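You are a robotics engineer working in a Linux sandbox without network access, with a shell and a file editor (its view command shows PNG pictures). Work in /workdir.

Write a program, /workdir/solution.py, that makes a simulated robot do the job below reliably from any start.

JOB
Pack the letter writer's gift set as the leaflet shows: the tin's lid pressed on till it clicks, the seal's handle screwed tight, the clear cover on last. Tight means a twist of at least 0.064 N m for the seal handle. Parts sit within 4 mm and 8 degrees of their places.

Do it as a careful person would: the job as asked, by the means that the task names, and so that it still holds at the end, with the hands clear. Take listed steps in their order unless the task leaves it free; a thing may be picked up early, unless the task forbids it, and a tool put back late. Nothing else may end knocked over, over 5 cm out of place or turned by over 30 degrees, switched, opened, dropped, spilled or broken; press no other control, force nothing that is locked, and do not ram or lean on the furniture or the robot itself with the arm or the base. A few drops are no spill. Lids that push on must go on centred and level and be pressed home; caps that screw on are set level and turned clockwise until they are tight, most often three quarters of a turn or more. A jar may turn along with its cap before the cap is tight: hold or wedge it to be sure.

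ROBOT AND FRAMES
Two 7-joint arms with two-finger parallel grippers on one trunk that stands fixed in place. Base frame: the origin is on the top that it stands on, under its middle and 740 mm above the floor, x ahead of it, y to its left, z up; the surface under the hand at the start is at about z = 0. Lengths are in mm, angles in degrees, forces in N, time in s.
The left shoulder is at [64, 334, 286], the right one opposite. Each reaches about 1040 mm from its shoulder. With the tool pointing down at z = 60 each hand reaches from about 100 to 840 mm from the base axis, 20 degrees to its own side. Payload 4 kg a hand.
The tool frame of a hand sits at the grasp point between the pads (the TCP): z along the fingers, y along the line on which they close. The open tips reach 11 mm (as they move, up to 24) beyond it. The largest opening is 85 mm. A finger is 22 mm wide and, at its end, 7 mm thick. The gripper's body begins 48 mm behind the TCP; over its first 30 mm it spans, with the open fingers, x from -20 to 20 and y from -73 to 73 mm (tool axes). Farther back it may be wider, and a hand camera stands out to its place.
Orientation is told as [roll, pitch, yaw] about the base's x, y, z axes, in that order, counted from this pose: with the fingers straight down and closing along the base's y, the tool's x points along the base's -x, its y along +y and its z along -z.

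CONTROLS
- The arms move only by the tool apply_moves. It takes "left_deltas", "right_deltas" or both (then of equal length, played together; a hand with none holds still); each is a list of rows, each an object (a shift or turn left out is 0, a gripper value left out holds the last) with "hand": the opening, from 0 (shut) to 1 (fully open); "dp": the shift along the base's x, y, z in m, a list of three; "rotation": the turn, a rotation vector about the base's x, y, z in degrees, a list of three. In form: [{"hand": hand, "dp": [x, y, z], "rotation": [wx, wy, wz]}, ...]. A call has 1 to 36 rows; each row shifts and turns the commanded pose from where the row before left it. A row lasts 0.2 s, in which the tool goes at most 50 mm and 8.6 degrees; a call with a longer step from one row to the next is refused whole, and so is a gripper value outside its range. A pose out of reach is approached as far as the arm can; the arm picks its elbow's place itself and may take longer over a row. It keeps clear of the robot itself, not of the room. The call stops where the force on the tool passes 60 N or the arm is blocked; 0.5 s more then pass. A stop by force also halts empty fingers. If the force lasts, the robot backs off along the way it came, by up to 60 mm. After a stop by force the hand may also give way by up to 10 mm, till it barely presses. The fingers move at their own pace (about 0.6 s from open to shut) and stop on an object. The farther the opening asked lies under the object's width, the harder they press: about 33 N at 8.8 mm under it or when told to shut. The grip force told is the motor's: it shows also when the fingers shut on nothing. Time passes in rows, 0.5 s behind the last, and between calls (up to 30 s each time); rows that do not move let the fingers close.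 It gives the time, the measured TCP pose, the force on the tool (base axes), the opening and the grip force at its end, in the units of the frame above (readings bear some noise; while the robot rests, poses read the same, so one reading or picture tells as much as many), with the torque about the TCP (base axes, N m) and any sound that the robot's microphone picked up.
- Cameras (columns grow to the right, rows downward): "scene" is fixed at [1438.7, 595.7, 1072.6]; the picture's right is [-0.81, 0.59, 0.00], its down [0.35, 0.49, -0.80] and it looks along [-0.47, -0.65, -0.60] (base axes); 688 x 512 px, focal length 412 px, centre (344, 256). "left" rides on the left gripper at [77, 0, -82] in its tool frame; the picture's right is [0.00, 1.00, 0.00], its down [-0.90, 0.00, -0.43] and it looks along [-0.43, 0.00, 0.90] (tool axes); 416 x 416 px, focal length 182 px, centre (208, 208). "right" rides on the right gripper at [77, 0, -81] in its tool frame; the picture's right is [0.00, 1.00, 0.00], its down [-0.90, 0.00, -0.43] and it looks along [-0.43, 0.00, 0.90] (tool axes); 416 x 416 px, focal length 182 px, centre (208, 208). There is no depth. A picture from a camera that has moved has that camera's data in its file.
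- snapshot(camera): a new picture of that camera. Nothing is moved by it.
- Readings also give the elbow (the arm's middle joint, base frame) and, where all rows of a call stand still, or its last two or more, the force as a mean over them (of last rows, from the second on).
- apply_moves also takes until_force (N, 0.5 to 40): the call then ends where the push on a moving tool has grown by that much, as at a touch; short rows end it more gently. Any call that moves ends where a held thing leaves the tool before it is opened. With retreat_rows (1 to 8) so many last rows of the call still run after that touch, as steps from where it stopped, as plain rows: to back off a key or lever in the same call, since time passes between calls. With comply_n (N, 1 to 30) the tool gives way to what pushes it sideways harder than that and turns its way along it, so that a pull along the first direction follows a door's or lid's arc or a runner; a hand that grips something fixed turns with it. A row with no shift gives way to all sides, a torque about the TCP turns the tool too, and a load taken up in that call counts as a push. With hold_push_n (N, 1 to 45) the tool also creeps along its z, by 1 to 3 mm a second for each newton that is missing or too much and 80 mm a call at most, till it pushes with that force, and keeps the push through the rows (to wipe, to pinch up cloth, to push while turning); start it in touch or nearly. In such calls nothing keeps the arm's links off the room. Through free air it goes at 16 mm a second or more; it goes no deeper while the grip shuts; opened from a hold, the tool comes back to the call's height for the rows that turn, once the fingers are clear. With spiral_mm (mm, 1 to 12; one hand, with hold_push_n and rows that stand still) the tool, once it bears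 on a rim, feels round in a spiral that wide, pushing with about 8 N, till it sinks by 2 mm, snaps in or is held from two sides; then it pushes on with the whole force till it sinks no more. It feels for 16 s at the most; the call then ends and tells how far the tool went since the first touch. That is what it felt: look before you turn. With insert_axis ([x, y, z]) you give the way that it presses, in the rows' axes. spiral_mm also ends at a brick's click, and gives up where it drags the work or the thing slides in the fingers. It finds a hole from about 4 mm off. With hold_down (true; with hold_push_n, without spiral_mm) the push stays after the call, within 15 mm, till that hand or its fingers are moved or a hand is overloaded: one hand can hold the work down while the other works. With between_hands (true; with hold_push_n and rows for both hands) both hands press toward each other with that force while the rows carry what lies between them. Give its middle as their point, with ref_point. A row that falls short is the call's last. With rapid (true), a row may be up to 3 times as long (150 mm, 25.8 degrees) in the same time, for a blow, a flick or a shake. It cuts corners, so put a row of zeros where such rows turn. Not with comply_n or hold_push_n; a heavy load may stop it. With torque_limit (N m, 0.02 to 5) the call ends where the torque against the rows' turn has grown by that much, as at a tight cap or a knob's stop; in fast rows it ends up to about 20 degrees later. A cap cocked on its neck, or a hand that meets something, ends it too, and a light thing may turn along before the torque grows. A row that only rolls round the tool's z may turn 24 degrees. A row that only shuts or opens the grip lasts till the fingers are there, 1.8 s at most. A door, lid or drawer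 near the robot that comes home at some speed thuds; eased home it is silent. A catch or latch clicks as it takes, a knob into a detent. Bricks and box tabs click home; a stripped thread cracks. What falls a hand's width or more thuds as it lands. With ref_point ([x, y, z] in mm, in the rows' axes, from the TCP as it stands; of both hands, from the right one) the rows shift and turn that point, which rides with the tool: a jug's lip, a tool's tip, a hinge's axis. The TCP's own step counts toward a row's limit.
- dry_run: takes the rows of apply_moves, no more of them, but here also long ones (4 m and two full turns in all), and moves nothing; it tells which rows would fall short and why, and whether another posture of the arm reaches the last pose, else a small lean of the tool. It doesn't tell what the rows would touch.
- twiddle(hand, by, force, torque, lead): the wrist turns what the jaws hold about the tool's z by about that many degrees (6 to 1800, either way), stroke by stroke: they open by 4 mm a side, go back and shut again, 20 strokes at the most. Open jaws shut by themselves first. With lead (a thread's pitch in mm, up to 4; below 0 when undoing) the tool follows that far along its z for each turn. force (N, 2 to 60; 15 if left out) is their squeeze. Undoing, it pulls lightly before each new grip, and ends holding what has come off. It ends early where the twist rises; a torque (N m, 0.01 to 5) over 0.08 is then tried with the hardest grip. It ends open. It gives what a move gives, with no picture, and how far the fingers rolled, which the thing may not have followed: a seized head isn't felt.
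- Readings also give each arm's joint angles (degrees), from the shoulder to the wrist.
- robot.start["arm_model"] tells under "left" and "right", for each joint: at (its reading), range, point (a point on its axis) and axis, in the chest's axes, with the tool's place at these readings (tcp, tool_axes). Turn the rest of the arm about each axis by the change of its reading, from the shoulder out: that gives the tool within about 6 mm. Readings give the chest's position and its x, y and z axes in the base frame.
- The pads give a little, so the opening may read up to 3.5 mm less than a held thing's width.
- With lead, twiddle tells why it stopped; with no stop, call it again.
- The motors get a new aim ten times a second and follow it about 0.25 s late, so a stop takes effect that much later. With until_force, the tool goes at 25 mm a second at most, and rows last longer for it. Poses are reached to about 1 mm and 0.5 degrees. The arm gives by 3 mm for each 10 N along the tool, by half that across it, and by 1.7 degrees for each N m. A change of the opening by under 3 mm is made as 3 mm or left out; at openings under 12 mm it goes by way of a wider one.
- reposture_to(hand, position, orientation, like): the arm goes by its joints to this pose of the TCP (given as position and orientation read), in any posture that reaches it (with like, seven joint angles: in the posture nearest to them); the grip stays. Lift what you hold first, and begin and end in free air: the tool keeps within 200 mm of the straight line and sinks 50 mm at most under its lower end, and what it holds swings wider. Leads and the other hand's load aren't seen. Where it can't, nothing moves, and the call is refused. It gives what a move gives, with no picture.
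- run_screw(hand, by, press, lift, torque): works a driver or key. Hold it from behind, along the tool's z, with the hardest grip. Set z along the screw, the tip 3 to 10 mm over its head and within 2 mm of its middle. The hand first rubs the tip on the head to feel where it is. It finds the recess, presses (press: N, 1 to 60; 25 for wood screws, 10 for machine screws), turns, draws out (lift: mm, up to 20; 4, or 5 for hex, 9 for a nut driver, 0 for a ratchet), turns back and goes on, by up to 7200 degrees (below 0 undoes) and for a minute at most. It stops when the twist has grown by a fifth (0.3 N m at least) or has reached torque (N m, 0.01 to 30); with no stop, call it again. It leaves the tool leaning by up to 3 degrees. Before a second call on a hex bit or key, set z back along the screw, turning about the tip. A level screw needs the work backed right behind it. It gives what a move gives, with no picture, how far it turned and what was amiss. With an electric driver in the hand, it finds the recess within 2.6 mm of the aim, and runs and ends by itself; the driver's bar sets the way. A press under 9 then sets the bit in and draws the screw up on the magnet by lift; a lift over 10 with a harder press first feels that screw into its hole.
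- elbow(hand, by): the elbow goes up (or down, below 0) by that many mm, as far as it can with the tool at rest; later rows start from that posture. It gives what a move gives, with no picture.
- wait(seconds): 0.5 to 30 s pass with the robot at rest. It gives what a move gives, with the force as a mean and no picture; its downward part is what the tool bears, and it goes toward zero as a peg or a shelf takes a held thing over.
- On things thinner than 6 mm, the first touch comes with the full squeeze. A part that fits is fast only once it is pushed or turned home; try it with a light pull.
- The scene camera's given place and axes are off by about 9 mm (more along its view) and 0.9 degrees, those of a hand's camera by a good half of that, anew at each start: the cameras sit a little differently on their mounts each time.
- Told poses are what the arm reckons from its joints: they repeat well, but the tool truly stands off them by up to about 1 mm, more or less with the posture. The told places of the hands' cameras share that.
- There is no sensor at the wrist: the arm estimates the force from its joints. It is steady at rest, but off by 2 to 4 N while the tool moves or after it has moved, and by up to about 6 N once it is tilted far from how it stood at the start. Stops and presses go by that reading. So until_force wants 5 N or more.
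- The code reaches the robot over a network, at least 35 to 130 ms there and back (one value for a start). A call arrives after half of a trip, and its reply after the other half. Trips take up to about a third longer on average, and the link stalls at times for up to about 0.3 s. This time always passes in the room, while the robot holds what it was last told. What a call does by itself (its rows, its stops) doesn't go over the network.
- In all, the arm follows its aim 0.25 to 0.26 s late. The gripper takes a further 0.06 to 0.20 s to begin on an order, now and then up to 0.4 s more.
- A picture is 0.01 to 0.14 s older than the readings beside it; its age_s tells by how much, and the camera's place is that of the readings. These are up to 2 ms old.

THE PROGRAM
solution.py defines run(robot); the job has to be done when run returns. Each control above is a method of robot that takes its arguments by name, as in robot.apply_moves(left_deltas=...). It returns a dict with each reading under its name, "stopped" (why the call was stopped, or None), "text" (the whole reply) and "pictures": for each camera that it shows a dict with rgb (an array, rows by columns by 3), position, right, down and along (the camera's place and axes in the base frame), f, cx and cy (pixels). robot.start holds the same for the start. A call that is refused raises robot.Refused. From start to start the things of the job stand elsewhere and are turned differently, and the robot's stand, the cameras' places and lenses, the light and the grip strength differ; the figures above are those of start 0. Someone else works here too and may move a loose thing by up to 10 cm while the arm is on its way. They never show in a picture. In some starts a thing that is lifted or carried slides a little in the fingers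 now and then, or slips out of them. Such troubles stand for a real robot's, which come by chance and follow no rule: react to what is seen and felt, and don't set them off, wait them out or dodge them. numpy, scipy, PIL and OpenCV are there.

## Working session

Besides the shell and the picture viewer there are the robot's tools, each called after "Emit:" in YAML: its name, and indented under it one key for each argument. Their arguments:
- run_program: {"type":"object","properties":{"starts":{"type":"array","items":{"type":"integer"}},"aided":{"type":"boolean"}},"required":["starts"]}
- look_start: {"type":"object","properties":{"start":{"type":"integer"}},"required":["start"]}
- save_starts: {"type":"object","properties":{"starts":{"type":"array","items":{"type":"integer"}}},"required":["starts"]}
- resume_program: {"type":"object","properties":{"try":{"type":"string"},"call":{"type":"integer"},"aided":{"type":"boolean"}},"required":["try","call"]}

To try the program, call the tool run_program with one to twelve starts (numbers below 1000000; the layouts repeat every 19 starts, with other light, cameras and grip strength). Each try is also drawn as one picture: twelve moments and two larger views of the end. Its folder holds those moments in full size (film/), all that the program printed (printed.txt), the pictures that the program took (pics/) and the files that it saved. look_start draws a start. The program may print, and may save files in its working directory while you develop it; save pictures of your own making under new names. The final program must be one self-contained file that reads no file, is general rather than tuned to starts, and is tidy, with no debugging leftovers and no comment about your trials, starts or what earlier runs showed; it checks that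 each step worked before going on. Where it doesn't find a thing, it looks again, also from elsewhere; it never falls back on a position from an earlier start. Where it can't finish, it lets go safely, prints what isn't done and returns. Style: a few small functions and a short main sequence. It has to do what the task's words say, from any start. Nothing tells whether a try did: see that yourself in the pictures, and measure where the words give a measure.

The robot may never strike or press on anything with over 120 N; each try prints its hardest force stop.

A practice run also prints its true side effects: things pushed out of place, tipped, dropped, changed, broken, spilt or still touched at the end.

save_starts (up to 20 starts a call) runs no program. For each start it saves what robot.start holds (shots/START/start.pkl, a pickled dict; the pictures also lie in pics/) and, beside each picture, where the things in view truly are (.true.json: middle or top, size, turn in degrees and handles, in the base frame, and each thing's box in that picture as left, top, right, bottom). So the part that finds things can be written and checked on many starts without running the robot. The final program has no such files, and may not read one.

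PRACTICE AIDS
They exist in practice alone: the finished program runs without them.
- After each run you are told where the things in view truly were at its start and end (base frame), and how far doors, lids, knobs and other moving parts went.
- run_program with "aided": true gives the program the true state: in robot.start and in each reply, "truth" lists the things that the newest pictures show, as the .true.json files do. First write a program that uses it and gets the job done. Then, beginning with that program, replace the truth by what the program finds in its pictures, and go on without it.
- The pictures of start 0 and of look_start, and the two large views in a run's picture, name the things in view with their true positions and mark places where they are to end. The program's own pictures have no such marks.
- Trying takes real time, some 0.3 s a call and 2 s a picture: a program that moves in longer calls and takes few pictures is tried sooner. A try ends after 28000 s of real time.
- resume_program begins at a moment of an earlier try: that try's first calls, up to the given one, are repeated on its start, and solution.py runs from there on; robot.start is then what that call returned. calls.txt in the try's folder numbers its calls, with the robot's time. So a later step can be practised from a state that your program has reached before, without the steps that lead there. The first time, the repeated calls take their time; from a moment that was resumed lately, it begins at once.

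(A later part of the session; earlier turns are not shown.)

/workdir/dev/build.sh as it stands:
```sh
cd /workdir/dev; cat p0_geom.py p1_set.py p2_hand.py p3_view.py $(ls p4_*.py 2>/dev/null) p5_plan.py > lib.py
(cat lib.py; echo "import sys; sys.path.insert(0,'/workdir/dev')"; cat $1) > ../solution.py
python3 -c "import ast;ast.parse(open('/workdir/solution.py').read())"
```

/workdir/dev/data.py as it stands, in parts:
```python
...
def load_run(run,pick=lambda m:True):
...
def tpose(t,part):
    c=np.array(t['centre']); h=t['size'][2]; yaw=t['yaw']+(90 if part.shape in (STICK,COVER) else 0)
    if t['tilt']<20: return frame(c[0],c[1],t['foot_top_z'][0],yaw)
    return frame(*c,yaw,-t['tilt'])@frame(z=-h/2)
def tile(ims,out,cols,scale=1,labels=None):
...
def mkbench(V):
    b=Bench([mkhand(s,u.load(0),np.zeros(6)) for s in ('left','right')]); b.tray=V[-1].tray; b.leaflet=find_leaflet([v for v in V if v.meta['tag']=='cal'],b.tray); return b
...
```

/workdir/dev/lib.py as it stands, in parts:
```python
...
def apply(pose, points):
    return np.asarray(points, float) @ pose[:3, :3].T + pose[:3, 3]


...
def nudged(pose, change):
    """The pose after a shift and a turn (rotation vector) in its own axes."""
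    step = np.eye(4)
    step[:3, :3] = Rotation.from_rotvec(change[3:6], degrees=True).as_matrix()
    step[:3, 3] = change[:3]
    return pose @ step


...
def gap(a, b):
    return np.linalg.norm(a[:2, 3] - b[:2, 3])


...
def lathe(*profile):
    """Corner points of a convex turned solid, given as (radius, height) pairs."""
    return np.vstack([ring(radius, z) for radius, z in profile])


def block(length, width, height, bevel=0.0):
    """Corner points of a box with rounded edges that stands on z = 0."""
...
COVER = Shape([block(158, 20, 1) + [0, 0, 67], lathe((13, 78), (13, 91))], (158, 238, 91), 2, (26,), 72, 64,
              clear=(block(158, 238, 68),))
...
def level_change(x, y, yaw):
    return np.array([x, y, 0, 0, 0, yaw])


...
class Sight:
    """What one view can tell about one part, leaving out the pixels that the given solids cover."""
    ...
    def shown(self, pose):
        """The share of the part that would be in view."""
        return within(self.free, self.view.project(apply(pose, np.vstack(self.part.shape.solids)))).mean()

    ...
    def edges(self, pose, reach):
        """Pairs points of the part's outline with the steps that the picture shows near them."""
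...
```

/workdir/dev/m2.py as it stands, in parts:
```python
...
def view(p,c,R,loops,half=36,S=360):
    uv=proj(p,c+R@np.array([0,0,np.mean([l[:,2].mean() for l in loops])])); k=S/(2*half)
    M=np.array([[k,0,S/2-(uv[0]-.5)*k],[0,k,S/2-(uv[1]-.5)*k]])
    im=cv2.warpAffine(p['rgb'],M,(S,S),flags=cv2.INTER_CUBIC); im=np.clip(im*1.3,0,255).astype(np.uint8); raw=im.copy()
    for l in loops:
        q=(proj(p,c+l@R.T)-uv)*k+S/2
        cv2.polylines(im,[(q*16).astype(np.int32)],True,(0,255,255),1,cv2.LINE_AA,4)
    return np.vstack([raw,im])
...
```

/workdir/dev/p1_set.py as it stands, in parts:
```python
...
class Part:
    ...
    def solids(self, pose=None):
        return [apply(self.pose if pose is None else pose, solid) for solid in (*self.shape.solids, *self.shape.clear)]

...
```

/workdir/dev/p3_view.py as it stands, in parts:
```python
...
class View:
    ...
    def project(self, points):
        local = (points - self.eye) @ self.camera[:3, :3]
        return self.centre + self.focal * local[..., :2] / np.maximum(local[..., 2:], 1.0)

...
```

```bash
cd /workdir/dev; cat old/p5_plan.py old/mech.py; cat u.py; ls ../shots | head -30; ls ../shots/0 ../shots/0/*
```

```text
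# ---------------------------------------------------------------- the bench and its free room

@dataclass
class Bench:
    """What is known about the table and the things on it."""
    hands: list
    parts: list = field(default_factory=gift_set)
    tray: np.ndarray = None
    leaflet: np.ndarray = None      # on its lower edge, z up along the sheet
    views: list = field(default_factory=list)

    def part(self, name):
        return next(part for part in self.parts if part.name == name)


def part_boxes(shape, pose):
    for solid in shape.solids:
        low, high = solid.min(0), solid.max(0)
        is_round = np.linalg.norm(solid[:, :2], axis=1).max() < high[0] + 0.1
        yield pose @ frame(*(low + high) / 2), (high - low) / 2, high[0] if is_round else 0.0


def obstacles(bench, leave_out=None):
    """Boxes round all that stands on the table, as (pose, half size, corner radius)."""
    boxes = [box for part in bench.parts if part is not leave_out and part.pose is not None
             for box in part_boxes(part.shape, part.pose)]
    boxes.append((bench.tray @ frame(*POST), np.array([POST_RADIUS, POST_RADIUS, POST_TOP]), POST_RADIUS))
    boxes += [(frame(*hand.shoulder[:2]), np.array([65.0, 65.0, 350.0]), 65.0) for hand in bench.hands]
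    width, height = LEAFLET_SIZE
    boxes.append((bench.leaflet @ frame(-60, 0, height / 2), np.array([68, width / 2 + 8, height / 2 + 8]), 0.0))
    return boxes


def tray_box(bench):
    return bench.tray, np.array([TRAY_SIZE[0] / 2 + 4, TRAY_SIZE[1] / 2 + 4, TRAY_TOP]), 0.0


def clearance(boxes, points):
    low, high = points.min(0), points.max(0)
    near = [box for box in boxes
            if np.linalg.norm(box[0][:3, 3] - np.clip(box[0][:3, 3], low, high)) < np.linalg.norm(box[1]) + 30]
    return min([box_distance(points, *box).min() for box in near] + [30.0])


def hand_clearance(boxes, pose, opening):
    """Room round the hand; its body counts as wider than the fingers, whose shape is known better."""
    body = apply(pose, BODY_POINTS)
    return min(clearance(boxes, apply(pose, finger_points(opening))), clearance(boxes, body) - 4, body[:, 2].min() - 8)


def strain(hand, pose):
    """How awkward a tool pose is for an arm; infinite where it is out of reach."""
    wrist = hand.wrist(pose)
    reach, turn = np.linalg.norm(wrist), abs(hand.turn_at(pose))
    if reach > LONGEST_REACH or np.linalg.norm(wrist[:2]) < 240 or turn > 155:
        return np.inf
    inward = -np.dot(unit(wrist[:2]), pose[:2, 2])
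    return (turn / 100) ** 4 + (max(reach - 600, 0) / 80) ** 2 + (max(340 - reach, 0) / 50) ** 2 + 12 * max(inward, 0) ** 4


def load_points(part, hold):
    """Points on a held part, in the tool's frame."""
    length, width, height = part.shape.size
    count = 9 if part.shape is COVER else 3
    return apply(hold, lattice(np.linspace(-length, length, count) / 2, np.linspace(-width, width, count) / 2,
                               [0, 0.7 * height]))


def route(bench, hand, goal, part=None, hold=None):
    """Poses that take the hand up, across and down to the goal, clear of everything."""
    boxes = obstacles(bench, part) + [tray_box(bench)]
    load = np.zeros((0, 3)) if part is None else load_points(part, hold)
    points = np.vstack([finger_points(hand.opening)[::3], BODY_POINTS, load])
    ends = (hand.aim, goal)
    lowest = max(pose[2, 3] - apply(pose, points)[:, 2].min() for pose in ends)
    local = [apply(inv(bench.tray), pose[:3, 3]) for pose in ends]
    forward = [bench.tray[:3, 0] * max(40 - spot[0], 0) for spot in local]
    for rise, detour in ((72, False), (72, True), (110, False), (110, True), (180, True), (290, False)):
        tops = [shifted(pose, z=max(lowest + rise - pose[2, 3], 0)) for pose in ends]
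        corners = [tops[0], *([shifted(top, *way) for top, way in zip(tops, forward)] if detour else []), tops[1]]
        way = hand.sweep(corners, 25.0, 12.0)[len(hand.sweep(corners[:1], 25.0, 12.0)) - 1:]
        room = [clearance(boxes, apply(pose, points)) for pose in way]
        if min(room) >= min(12.0, room[0] - 1, room[-1] - 1) and min(room) > 2:
            break
    poses = [hand.aim, *corners, goal]
    return [b for a, b in zip(poses, poses[1:]) if not np.allclose(a, b, atol=1e-3)] or [goal]


def make_way(bench, hand):
    """Sends the other hand back to its own side."""
    for other in bench.hands:
        if other is not hand and gap(other.pose, other.home) > 10:
            other.move(*route(bench, other, other.home))


def travel(bench, hand, goal, part=None, hold=None):
    make_way(bench, hand)
    hand.move(*route(bench, hand, goal, part, hold))


def viewpoints(bench, spot, heights, hands=None, yaws=range(0, 360, 30), back=77.0):
    """Hands and tool poses from which the camera looks down on a spot, the easiest first."""
    boxes, options = obstacles(bench), []
    for hand, z, yaw, shift in itertools.product(hands or bench.hands, heights, yaws, (back, back - 60)):
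        pose = frame(*spot[:2], z, yaw) @ frame(shift) @ DOWN
        cost = strain(hand, pose) + (z - heights[0]) / 40 + (back - shift) / 30
        if np.isfinite(cost) and hand_clearance(boxes, pose, hand.opening) > 10:
            options.append((cost + gap(hand.pose, pose) / 500, hand, pose))
    return [option[1:] for option in sorted(options, key=lambda option: option[0])]


def look_from(bench, options):
    """A picture from the first of the viewpoints that the arm can get to."""
    for hand, pose in options[:8]:
        make_way(bench, hand)
        poses = route(bench, hand, pose)
        if hand.can_follow(poses):
            hand.move(*poses)
            return hand.look()
    raise Trouble("no hand can look there")


# ---------------------------------------------------------------- choosing a grip

@dataclass
class Plan:
    hand: Hand
    grasp: np.ndarray       # the tool's pose
    width: float
    target: np.ndarray      # the part's pose at the end


def is_upright(part):
    return tilt(part.pose) < 25


def grasps(part, leans, deep=False):
    """Tool poses that take the part between the pads, with its width there."""
    shape, pose = part.shape, part.pose
    if is_upright(part):
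        step = 90 * 4 // shape.turns if shape.turns and shape is not COVER else 30
        yaws, lowest = heading(pose[:, 0]) + np.arange(0, 360, step), pose[2, 3] + (2.0 if deep else shape.pinch)
        middle = apply(pose, [0, 0, shape.pinch + 5])
    else:
        yaws, middle = heading(pose[:, 2]) + np.array([0, 180]), apply(pose, [0, 0, 28.5])
        lowest = middle[2] - shape.width / 2 + 1.5
    for yaw, lean in itertools.product(yaws, leans):
        depth = (middle[2] - lowest - 11 * np.sin(np.radians(abs(lean)))) / np.cos(np.radians(lean))
        yield frame(*middle, yaw, lean) @ DOWN @ frame(z=depth - tip_reach(shape.width)), shape.width


def turned(shape, pose):
    """All poses in which the part looks as it does in the given one."""
    return [pose @ frame(yaw=yaw) for yaw in range(0, 360, 360 // shape.turns if shape.turns else 30)]


def cramp(room, wanted):
    return np.inf if room < 0.5 else 6 * max(1 - room / wanted, 0) ** 2


def plans(bench, part, options, targets, hands=None):
    """Ways to take the part to one of the targets, the best first."""
    boxes, found = obstacles(bench, part), []
    for grasp, width in options:
        lean = abs(tool_angles(grasp)[1])
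        cost = cramp(hand_clearance(boxes + [tray_box(bench)] * bool(lean > 25 or part.pose[2, 3] < 8), grasp, width + 10), 8)
        if not np.isfinite(cost):
            continue
        for target in targets:
            end = target @ inv(part.pose) @ grasp
            _, end_lean, roll = tool_angles(end)
            efforts = [(strain(hand, grasp) + strain(hand, end), hand) for hand in hands or bench.hands]
            if abs(roll) < 10 and abs(end_lean) < 66 and np.isfinite(min(effort for effort, _ in efforts)):
                extra = cramp(hand_clearance(boxes, end, width + 6), 8) + gap(grasp, end) / 1000
                extra += max(lean, abs(end_lean)) / 10 + abs(wrap(tool_angles(end)[0] - tool_angles(grasp)[0])) / 300
                found += [(cost + extra + effort + gap(hand.pose, grasp) / 1000, Plan(hand, grasp, width, target))
                          for effort, hand in efforts]
    return [plan for cost, plan in sorted(found, key=lambda option: option[0]) if np.isfinite(cost)]


def first_feasible(bench, part, candidates):
    for plan in candidates[:10]:
        end = plan.target @ inv(part.pose) @ plan.grasp
        above = [shifted(pose, z=90) for pose in (plan.grasp, end)]
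        make_way(bench, plan.hand)
        if plan.hand.can_follow([*route(bench, plan.hand, above[0]), plan.grasp, *above, end]):
            return plan
    return None


def free_spots(bench, part):
    """Poses on the bare table, near the tray, where the part can be stood."""
    boxes = obstacles(bench, part) + [tray_box(bench)]
    spots = apply(bench.tray, lattice(np.arange(-20, 181, 40), np.arange(-120, 361, 40), [0]))
    room = np.min([box_distance(spots + [0, 0, 5], *box) for box in boxes], 0)
    cost = np.linalg.norm(spots - part.pose[:3, 3], axis=1) / 4 - np.minimum(room, 80)
    return [frame(*spots[i]) for i in np.argsort(cost) if room[i] > max(part.shape.size[:2]) / 2 + 30][:6]


def plan_move(bench, part, hands=None):
    """Straight to its place if that can be done, else first upright onto a free spot."""
    if is_upright(part):
        targets = turned(part.shape, bench.tray @ frame(*part.place))
        leans = (0,) if part.shape in (STICK, DIE, HANDLE, LID) else (0, -15, 15)
        plan = first_feasible(bench, part, plans(bench, part, grasps(part, leans), targets, hands))
        if plan:
            return plan, True
        options = grasps(part, (0, -20, 20), deep=True)
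    else:
        options = grasps(part, (-45, -35, -25, 40, 50, 60))
    turn = Rotation.align_vectors([[0, 0, 1]], [part.pose[:3, 2]])[0].as_matrix() @ part.pose[:3, :3]
    targets = [spot @ frame(yaw=heading(turn[:, 0]) + yaw) for spot in free_spots(bench, part) for yaw in range(0, 360, 45)]
    plan = first_feasible(bench, part, plans(bench, part, options, targets, hands))
    if plan is None:
        raise Trouble(f"no grip found for the {part.name}")
    return plan, False

from rec import *
def true_pose(rec,part):
    t=rec.truth[part.name]; c=np.array(t['centre']); h=t['size'][2]
    yaw=t['yaw']+(90 if part.shape in (STICK,COVER) else 0)
    if t['tilt']<20: return frame(c[0],c[1],t['foot_top_z'][0],yaw)
    return frame(*c,yaw,-t['tilt'])@frame(z=-h/2)
def sync(rec,bench):
    for p in bench.parts:
        if p.name in rec.truth: p.pose=true_pose(rec,p)
def say(rec,part,w,hand=None):
    t=rec.truth[part.name]; log('   TRUTH',w,part.name,t['centre'],t['yaw'],t['tilt'],t['foot_top_z'],'' if hand is None else f"INHAND {apply(inv(hand.pose),t['centre']).round(1)} yaw {wrap(t['yaw']-tool_angles(hand.pose)[0]):.0f} tilt {t['tilt']}")
def calibrate(bench,hand,rec):
    views=[]; rec.tag='cal'
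    base=heading(bench.tray[:3,3]-hand.shoulder)+180
    s0=np.sign(hand.wrist_turn); far=-1 if hand.side=='left' else 1
    for turn,z,spot in ((100,170,(40,-80*far)),(35,200,(60,90*far)),(-30,110,(0,0)),(-95,170,(30,-70*far))):
        views.append(look_from(bench,viewpoints(bench,apply(bench.tray,[*spot,0]),[z,z+50],[hand],[base+turn*s0+k for k in (0,-20*np.sign(turn*s0))],60)))
    bench.views+=views
    hand.tray,hand.mount,n=fit_tray(views,bench.tray,(8,5,3,2,1.5),hand.mount)
    log('CAL',hand.side,hand.mount.round(2),hand.tray[:2,3].round(2),heading(hand.tray[:,0]).round(2),n)
    bench.tray=hand.tray; hand.table_colour=table_colour(views,hand.tray)
def do(bench,part,rec):
    sync(rec,bench); rec.tag='look '+part.name
    plan,direct=plan_move(bench,part); hand=plan.hand
    hand.jaws=min(plan.width+12,85)
    look_from(bench,viewpoints(bench,apply(part.pose,[0,0,10]),[95+(50 if part.shape is COVER else 0),135,175,230],[hand],[tool_angles(plan.grasp)[0]])+viewpoints(bench,part.pose[:3,3],[110,150,230]))
    old=part.pose; sync(rec,bench); say(rec,part,'look')
    if gap(old,part.pose)>3: log('MOVED',part.name); return False
    pre=plan.grasp@frame(z=-(min(part.shape.size[2]-part.shape.pinch,30)+8))
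    travel(bench,hand,pre); rec.tag='pre '+part.name; hand.look(); sync(rec,bench)
    if gap(old,part.pose)>3: log('MOVED late',part.name); say(rec,part,'pre'); return False
    left=hand.feel(plan.grasp)
    if left>3: log('BLOCKED',left); hand.move(pre); return False
    hand.grip(plan.width-9); rec.tag='grasp '+part.name; hand.look(); say(rec,part,'grasp',hand)
    hold=inv(hand.pose)@part.pose; hold[1,3]=0 if is_upright(part) else hold[1,3]
    if part.shape.turns and part.shape is not COVER: hold=inv(plan.grasp)@part.pose; hold[:3,3]=(inv(hand.pose)@part.pose)[:3,3]*[1,0,1]
    if hand.opening<plan.width-5: log('MISSED'); hand.grip(plan.width+12); hand.move(pre); return False
    target=plan.target
    up=part.shape.entry+5 if direct else 6
    if direct and part.shape is ROLL: up=POST_TOP-part.place[2]+5
    if direct and part.shape is COVER: up=65
    travel(bench,hand,shifted(target,z=up+10)@inv(hold),part,hold)
    rec.tag='above '+part.name; v=hand.look(); say(rec,part,'above',hand)
    if direct:
        tray,_,n=fit_tray([v],hand.tray,(2.5,1.5)); log('   trayfit',n,(tray-bench.tray)[:2,3].round(2),(heading(tray[:,0])-heading(bench.tray[:,0])).round(2))
        if n>40: target=tray@inv(bench.tray)@target
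    end=target@inv(hold)
    hand.move(shifted(end,z=up))
    for k,(dx,dy) in enumerate([(0,0),(.9,0),(-.9,0),(0,.9),(0,-.9),(1.8,0),(-1.8,0)]):
        e=end@frame(dx,dy)
        if k: hand.move(shifted(e,z=up-2))
        hand.feel(shifted(e,z=-.3 if part.shape in(STICK,DIE) else -3 if part.shape not in (HANDLE,COVER) or not direct else -8)); short=hand.pose[2,3]-end[2,3]
        rec.tag='down '+part.name; hand.look(); say(rec,part,f'down {k} short {short:.1f}',hand)
        if short<2.5 or part.shape in (HANDLE,LID): break
    if direct and part.shape is HANDLE:
        for i in range(3):
            r=rec.twiddle(hand=hand.side,by=1440,force=20,torque=.1,lead=1.0); hand.read(r,lost=True); hand.look(); say(rec,part,'twiddle')
            if 'twist' in r['text']: break
    hand.grip(max(plan.width+6,hand.opening)); rec.tag='open '+part.name; hand.look(); say(rec,part,'open')
    hand.move(hand.aim@frame(z=-30),step=25)
    if direct and part.shape is LID:
        hand.grip(0); top=frame(*target[:2,3],35+tip_reach(0),tool_angles(end)[0])@DOWN
        hand.move(shifted(top,z=8)); hand.feel(shifted(top,z=-5)); hand.look(); say(rec,part,'touch')
        for F in (15,25,35,45):
            hand.play([hand.aim]*11,hold_push_n=F)
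            if 'heard' in hand.reply['text']: break
        hand.play(hand.sweep([shifted(hand.aim,z=25)])); hand.read(hand.reply,lost=True)
        hand.move(shifted(top,z=20)); hand.look(); say(rec,part,'pressed')
    sync(rec,bench); rec.tag='check '+part.name
    look_from(bench,viewpoints(bench,target[:3,3],[120,160,200],[hand],[tool_angles(end)[0]])+viewpoints(bench,target[:3,3],[120,160,200])); say(rec,part,'check')
    return direct
def run(robot):
    rec=Rec(robot); bench=Bench([Hand(rec,s) for s in ('left','right')])
    views=[View(robot.start['pictures'][h.side],h) for h in bench.hands]
    sc,bench.tray=max((search_tray(v) for v in views),key=lambda f:f[0])
    bench.tray=fit_tray(views[1:],bench.tray,(5,3,2))[0]
    views[1].hand.table_colour=table_colour(views[1:],bench.tray); bench.leaflet=find_leaflet(views[1:],bench.tray); sync(rec,bench)
    for h,s in zip(bench.hands,(1,-1)): h.home=frame(400,s*400,320,-90*np.sign(h.wrist_turn))@DOWN
    for h in bench.hands:
        calibrate(bench,h,rec)
    bench.leaflet=find_leaflet(bench.views,bench.tray); L=inv(bench.tray)@bench.leaflet; log('LEAF',L[:2,3].round(),heading(L[:,0]).round(1))
    rec.tag='survey'
    for spot in ((100,-300),(130,-30),(110,220),(80,400),(-110,330)):
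        try: look_from(bench,viewpoints(bench,apply(bench.tray,[*spot,0]),[220,270,320],back=60))
        except Trouble as e: log('TROUBLE survey',spot,e)
    sync(rec,bench)
    for part in bench.parts:
        log('=====',part.name)
        if part.pose is None: log('TROUBLE never seen'); continue
        for i in range(4):
            try:
                if do(bench,part,rec): break
            except (Trouble,rec.Refused) as e:
                log('TROUBLE',e); rec.tag='trouble '+part.name
                for h in bench.hands:
                    if gap(h.pose,h.home)>10: h.look(); say(rec,part,'trouble'); h.grip(max(h.opening+10,40)); h.play(h.sweep([shifted(h.aim,z=max(150-h.aim[2,3],0))])); h.look(); say(rec,part,'trouble2')
import pickle, json, numpy as np, cv2
from PIL import Image
def load(s): return pickle.load(open(f'/workdir/shots/{s}/start.pkl','rb'))
def truth(s): return {t['name']:t for t in json.load(open(f'/workdir/shots/{s}/pics/000_scene.true.json'))['things']}
def ray(p,u,v):
    return np.array(p['along'])+np.array(p['right'])*(u-p['cx'])/p['f']+np.array(p['down'])*(v-p['cy'])/p['f']
def hit(p,u,v,z=0):
    r=ray(p,u,v); o=np.array(p['position']); return o+r*(z-o[2])/r[2]
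def proj(p,X):
    d=np.asarray(X,float)-np.array(p['position']); w=d@np.array(p['along'])
    return np.stack([p['cx']+p['f']*(d@np.array(p['right']))/w,p['cy']+p['f']*(d@np.array(p['down']))/w],-1)
def ortho(p,x0,x1,y0,y1,z=0,res=1):
    X,Y=np.meshgrid(np.arange(x0,x1,res),np.arange(y0,y1,res),indexing='ij')
    uv=proj(p,np.stack([X,Y,np.full(X.shape,z)],-1)).astype(np.float32)-0.5
    return cv2.remap(p['rgb'],uv[...,0],uv[...,1],cv2.INTER_CUBIC)
def pic(path):
    p=json.load(open(path[:-4]+'.json')); p={k:(np.array(v) if isinstance(v,list) else v) for k,v in p.items()}
    p['rgb']=np.array(Image.open(path).convert('RGB')); return p
def save(a,name): Image.fromarray(np.ascontiguousarray(a).astype(np.uint8)).save(name)
0
1
10
11
12
13
14
15
16
17
18
2
3
4
5
6
7
8
9
../shots/0/start.pkl

../shots/0:
pics
start.pkl

../shots/0/pics:
000_left.json
000_left.png
000_left.true.json
000_right.json
000_right.png
000_right.true.json
000_scene.json
000_scene.png
000_scene.true.json
```

View /workdir/start0/pics/000_scene.png

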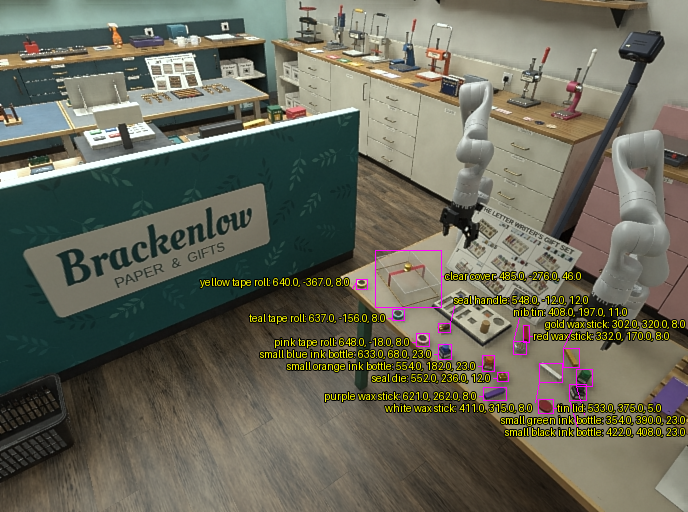

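```bash
cd /workdir/dev; sh build.sh /dev/null; cat > t4.py <<'E'
from data import *
import sys
ims=[];lab=[]
for run in ('008','009_start4','009_start9','009_start15'):
    V=load_run(run,lambda m:m['tag'] in('cal','survey') or 'cover' in m['tag']); b=mkbench(V); p=b.parts[-1]
    n=0
    for v in V:
        t=v.meta['truth'].get(p.name)
        if t is None: continue
        T=tpose(t,p); s=Sight(v,p)
        if v.meta['tag'].split()[0] in('survey','look') and s.shown(T)>.7 and n<2:
            n+=1
            im=cv2.resize(np.array(Image.open(v.file).convert('RGB')),None,fx=2,fy=2,interpolation=cv2.INTER_CUBIC)
            for sol in p.solids(T):
                for q in v.project(sol): cv2.circle(im,tuple(np.round(q*2+.5).astype(int)),1,(0,255,0),-1)
            ims.append(im[:660]); lab.append(f"{run} {v.k} {v.meta['tag']}"); print(run,v.k,t)
tile(ims[:4],'a.png',2,1,lab[:4]); tile(ims[4:],'b.png',2,1,lab[4:])
E
python3 t4.py
```

```text
008 8 {'name': 'clear cover', 'centre': [485.0, -276.0, 46.0], 'size': [238.0, 158.0, 91.0], 'yaw': 77.0, 'tilt': 0, 'foot_top_z': [0.0, 91.0]}
008 9 {'name': 'clear cover', 'centre': [485.0, -276.0, 46.0], 'size': [238.0, 158.0, 91.0], 'yaw': 77.0, 'tilt': 0, 'foot_top_z': [0.0, 91.0]}
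009_start4 8 {'name': 'clear cover', 'centre': [631.0, -336.0, 46.0], 'size': [238.0, 158.0, 91.0], 'yaw': 140.0, 'tilt': 0, 'foot_top_z': [0.0, 91.0]}
009_start4 9 {'name': 'clear cover', 'centre': [631.0, -336.0, 46.0], 'size': [238.0, 158.0, 91.0], 'yaw': 140.0, 'tilt': 0, 'foot_top_z': [0.0, 91.0]}
009_start9 8 {'name': 'clear cover', 'centre': [670.0, -347.0, 46.0], 'size': [238.0, 158.0, 91.0], 'yaw': 139.0, 'tilt': 0, 'foot_top_z': [0.0, 91.0]}
009_start9 9 {'name': 'clear cover', 'centre': [670.0, -347.0, 46.0], 'size': [238.0, 158.0, 91.0], 'yaw': 139.0, 'tilt': 0, 'foot_top_z': [0.0, 91.0]}
009_start15 8 {'name': 'clear cover', 'centre': [389.0, -311.0, 46.0], 'size': [238.0, 158.0, 91.0], 'yaw': -110.0, 'tilt': 0, 'foot_top_z': [0.0, 91.0]}
009_start15 153 {'name': 'clear cover', 'centre': [389.0, -311.0, 46.0], 'size': [238.0, 158.0, 91.0], 'yaw': -110.0, 'tilt': 0, 'foot_top_z': [0.0, 91.0]}
```

View /workdir/pics/a.png

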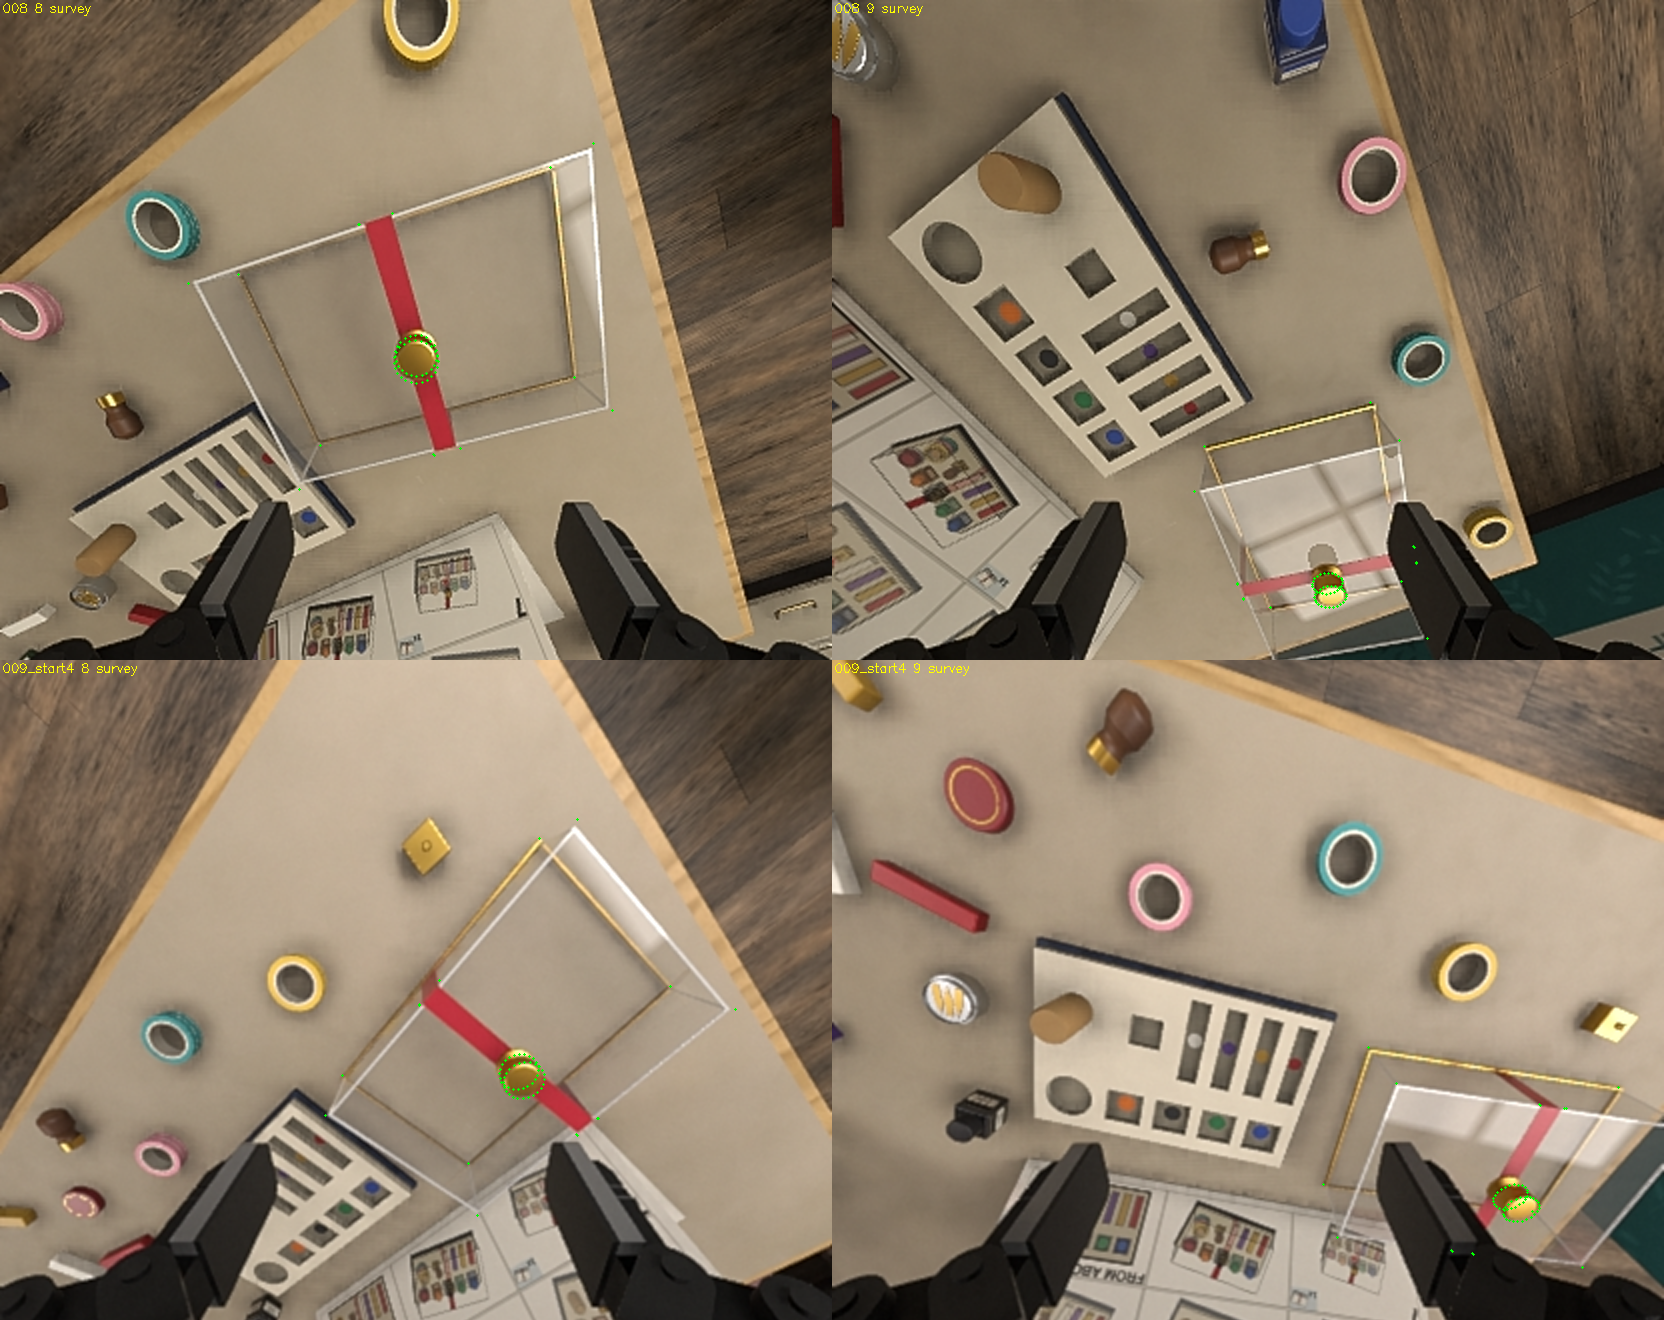

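```bash
cd /workdir/dev; cat > t4.py <<'E'
from data import *
import sys
ims=[];lab=[]
for run in ('008','009_start9'):
    V=load_run(run,lambda m:m['tag'] in('cal',) or 'cover' in m['tag'])
    for v in V:
        if 'cover' in v.meta['tag']:
            ims.append(np.array(Image.open(v.file).convert('RGB'))); lab.append(f"{run} {v.k} {v.meta['tag']}")
print(lab)
tile(ims,'a.png',4,1,lab)
E
python3 t4.py
```

```text
['008 162 look clear cover', '008 163 pre clear cover', '008 164 grasp clear cover', '008 165 above clear cover', '008 166 down clear cover', '008 167 open clear cover', '008 168 check clear cover', '009_start9 134 look clear cover', '009_start9 135 pre clear cover', '009_start9 136 grasp clear cover', '009_start9 137 above clear cover', '009_start9 138 down clear cover', '009_start9 139 open clear cover', '009_start9 140 check clear cover']
```

View /workdir/pics/a.png

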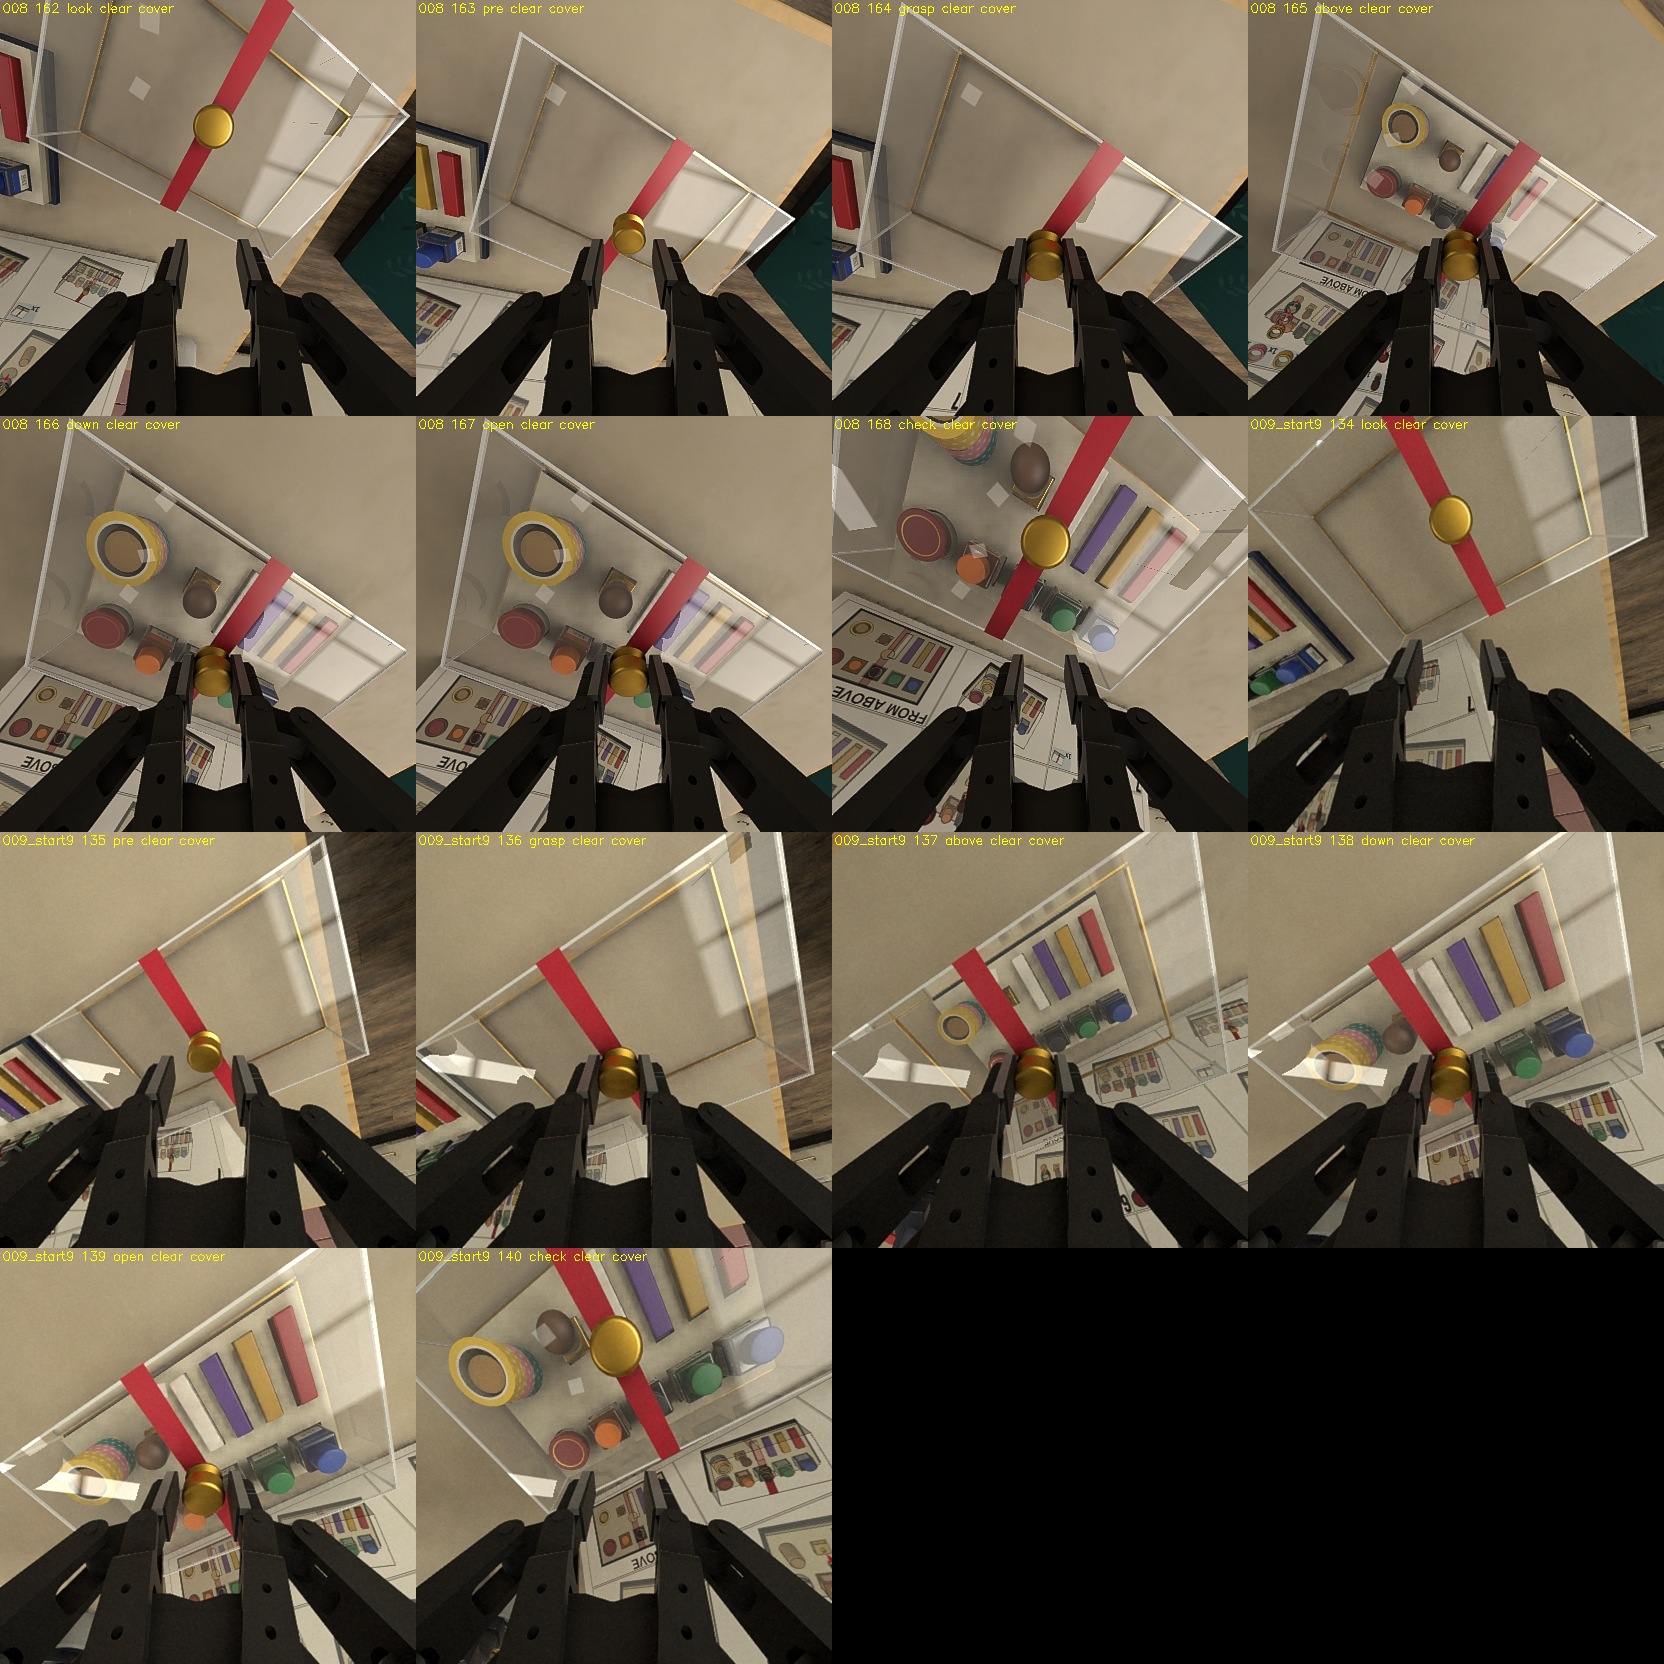

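```bash
cd /workdir/dev; cat > t5.py <<'E'
from data import *
from scipy.optimize import least_squares
import lib
sets=[]
for run in ('008','009_start4','009_start9','009_start15'):
    V=load_run(run,lambda m:m['tag'] in('cal','survey','look clear cover','pre clear cover','grasp clear cover')); b=mkbench(V); p=b.parts[-1]
    T=tpose([v for v in V if v.meta['tag']=='survey'][0].meta['truth'][p.name],p)
    S=[Sight(v,p) for v in V if v.meta['tag']!='cal' and v.hand.side=='right' and gap(tpose(v.meta['truth'][p.name],p),T)<1.5]; S=[s for s in S if s.shown(T)>.7]
    sets.append((T,S,p)); print(run,[(s.view.k,s.view.meta['tag']) for s in S])
def solids(q): 
    L,W,Z,R,z0,z1,bev=q
    return [block(L,W,.2)+[0,0,Z-.2], lathe((R-bev,z0),(R,z0+bev),(R,z1-bev),(R-bev,z1))]
q=np.array([158,16,64,13,76,90,1.5]); ch=np.zeros((4,3))
for reach in (4,3,2,1.5,1.2,1.2,1.2):
    M=[]
    for i,(T,S,p) in enumerate(sets):
        P=nudged(T,level_change(*ch[i])); COVER.solids=solids(q)
        for s in S:
            pts,f,n=s.edges(P,min(reach,1.5) if reach<3 else reach)
            M.append((i,s,pts,f,n))
    q0=q.copy()
    def res(x):
        q=x[:7]; out=[]
        for i,s,pts,f,n in M:
            P=nudged(sets[i][0],level_change(*x[7+3*i:10+3*i])); pp=pts.copy(); rib=pts[:,2]<q0[2]+1
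            pp[rib]=pp[rib]*[q[0]/q0[0],q[1]/q0[1],1]+[0,0,q[2]-q0[2]]
            k=~rib; pp[k,:2]*=q[3]/q0[3]; pp[k,2]=q[4]+(pp[k,2]-q0[4])*(q[5]-q[4])/(q0[5]-q0[4])
            out.append(((s.view.project(apply(P,pp))-f)*n).sum(1))
        return np.r_[np.concatenate(out),x[7:]*.3,(x[6]-1.5)]
    r=least_squares(res,np.r_[q,ch.ravel()],loss='cauchy',f_scale=.4); q=r.x[:7]; ch=r.x[7:].reshape(4,3); print(reach,q.round(2),ch.round(2).tolist(),np.median(np.abs(r.fun)).round(2),len(r.fun))
E
python3 t5.py
```

```text
008 [(8, 'survey'), (9, 'survey'), (162, 'look clear cover'), (163, 'pre clear cover')]
009_start4 [(8, 'survey'), (9, 'survey'), (135, 'look clear cover'), (136, 'pre clear cover')]
009_start9 [(8, 'survey'), (9, 'survey'), (134, 'look clear cover'), (135, 'pre clear cover')]
009_start15 [(8, 'survey'), (153, 'look clear cover'), (154, 'pre clear cover')]
4 [156.99  17.57  67.62  12.99  65.36  91.9    1.5 ] [[-1.02, 0.09, -0.51], [-0.56, -0.24, 0.31], [-0.27, 0.37, -0.54], [-1.74, 0.26, 0.43]] 0.34 1236
3 [156.59  17.58  67.87  13.02  38.34  92.05   1.5 ] [[-0.92, 0.13, -0.49], [-0.62, -0.23, 0.25], [-0.32, 0.33, -0.53], [-1.73, 0.23, 0.44]] 0.33 1245
2 [155.14  15.85  67.63  12.85  30.77  90.74   1.5 ] [[-0.94, 0.07, -0.56], [-0.5, -0.28, 0.25], [-0.25, 0.35, -0.54], [-1.71, 0.28, 0.35]] 0.15 1003
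1.5 [155.1   15.78  67.69  12.83  25.13  90.7    1.5 ] [[-0.82, 0.07, -0.56], [-0.5, -0.29, 0.26], [-0.27, 0.35, -0.53], [-1.67, 0.28, 0.37]] 0.18 1046
1.2 [155.16  15.79  67.69  12.85  20.29  90.6    1.5 ] [[-0.87, 0.07, -0.56], [-0.51, -0.27, 0.25], [-0.27, 0.34, -0.54], [-1.7, 0.28, 0.37]] 0.16 1021
1.2 [155.12  15.79  67.67  12.85  26.03  90.43   1.5 ] [[-0.85, 0.06, -0.56], [-0.45, -0.26, 0.25], [-0.27, 0.34, -0.53], [-1.68, 0.28, 0.37]] 0.16 1006
1.2 [155.15  15.79  67.68  12.84  24.43  90.56   1.5 ] [[-0.85, 0.07, -0.55], [-0.48, -0.26, 0.25], [-0.27, 0.34, -0.53], [-1.7, 0.28, 0.37]] 0.16 1014
```

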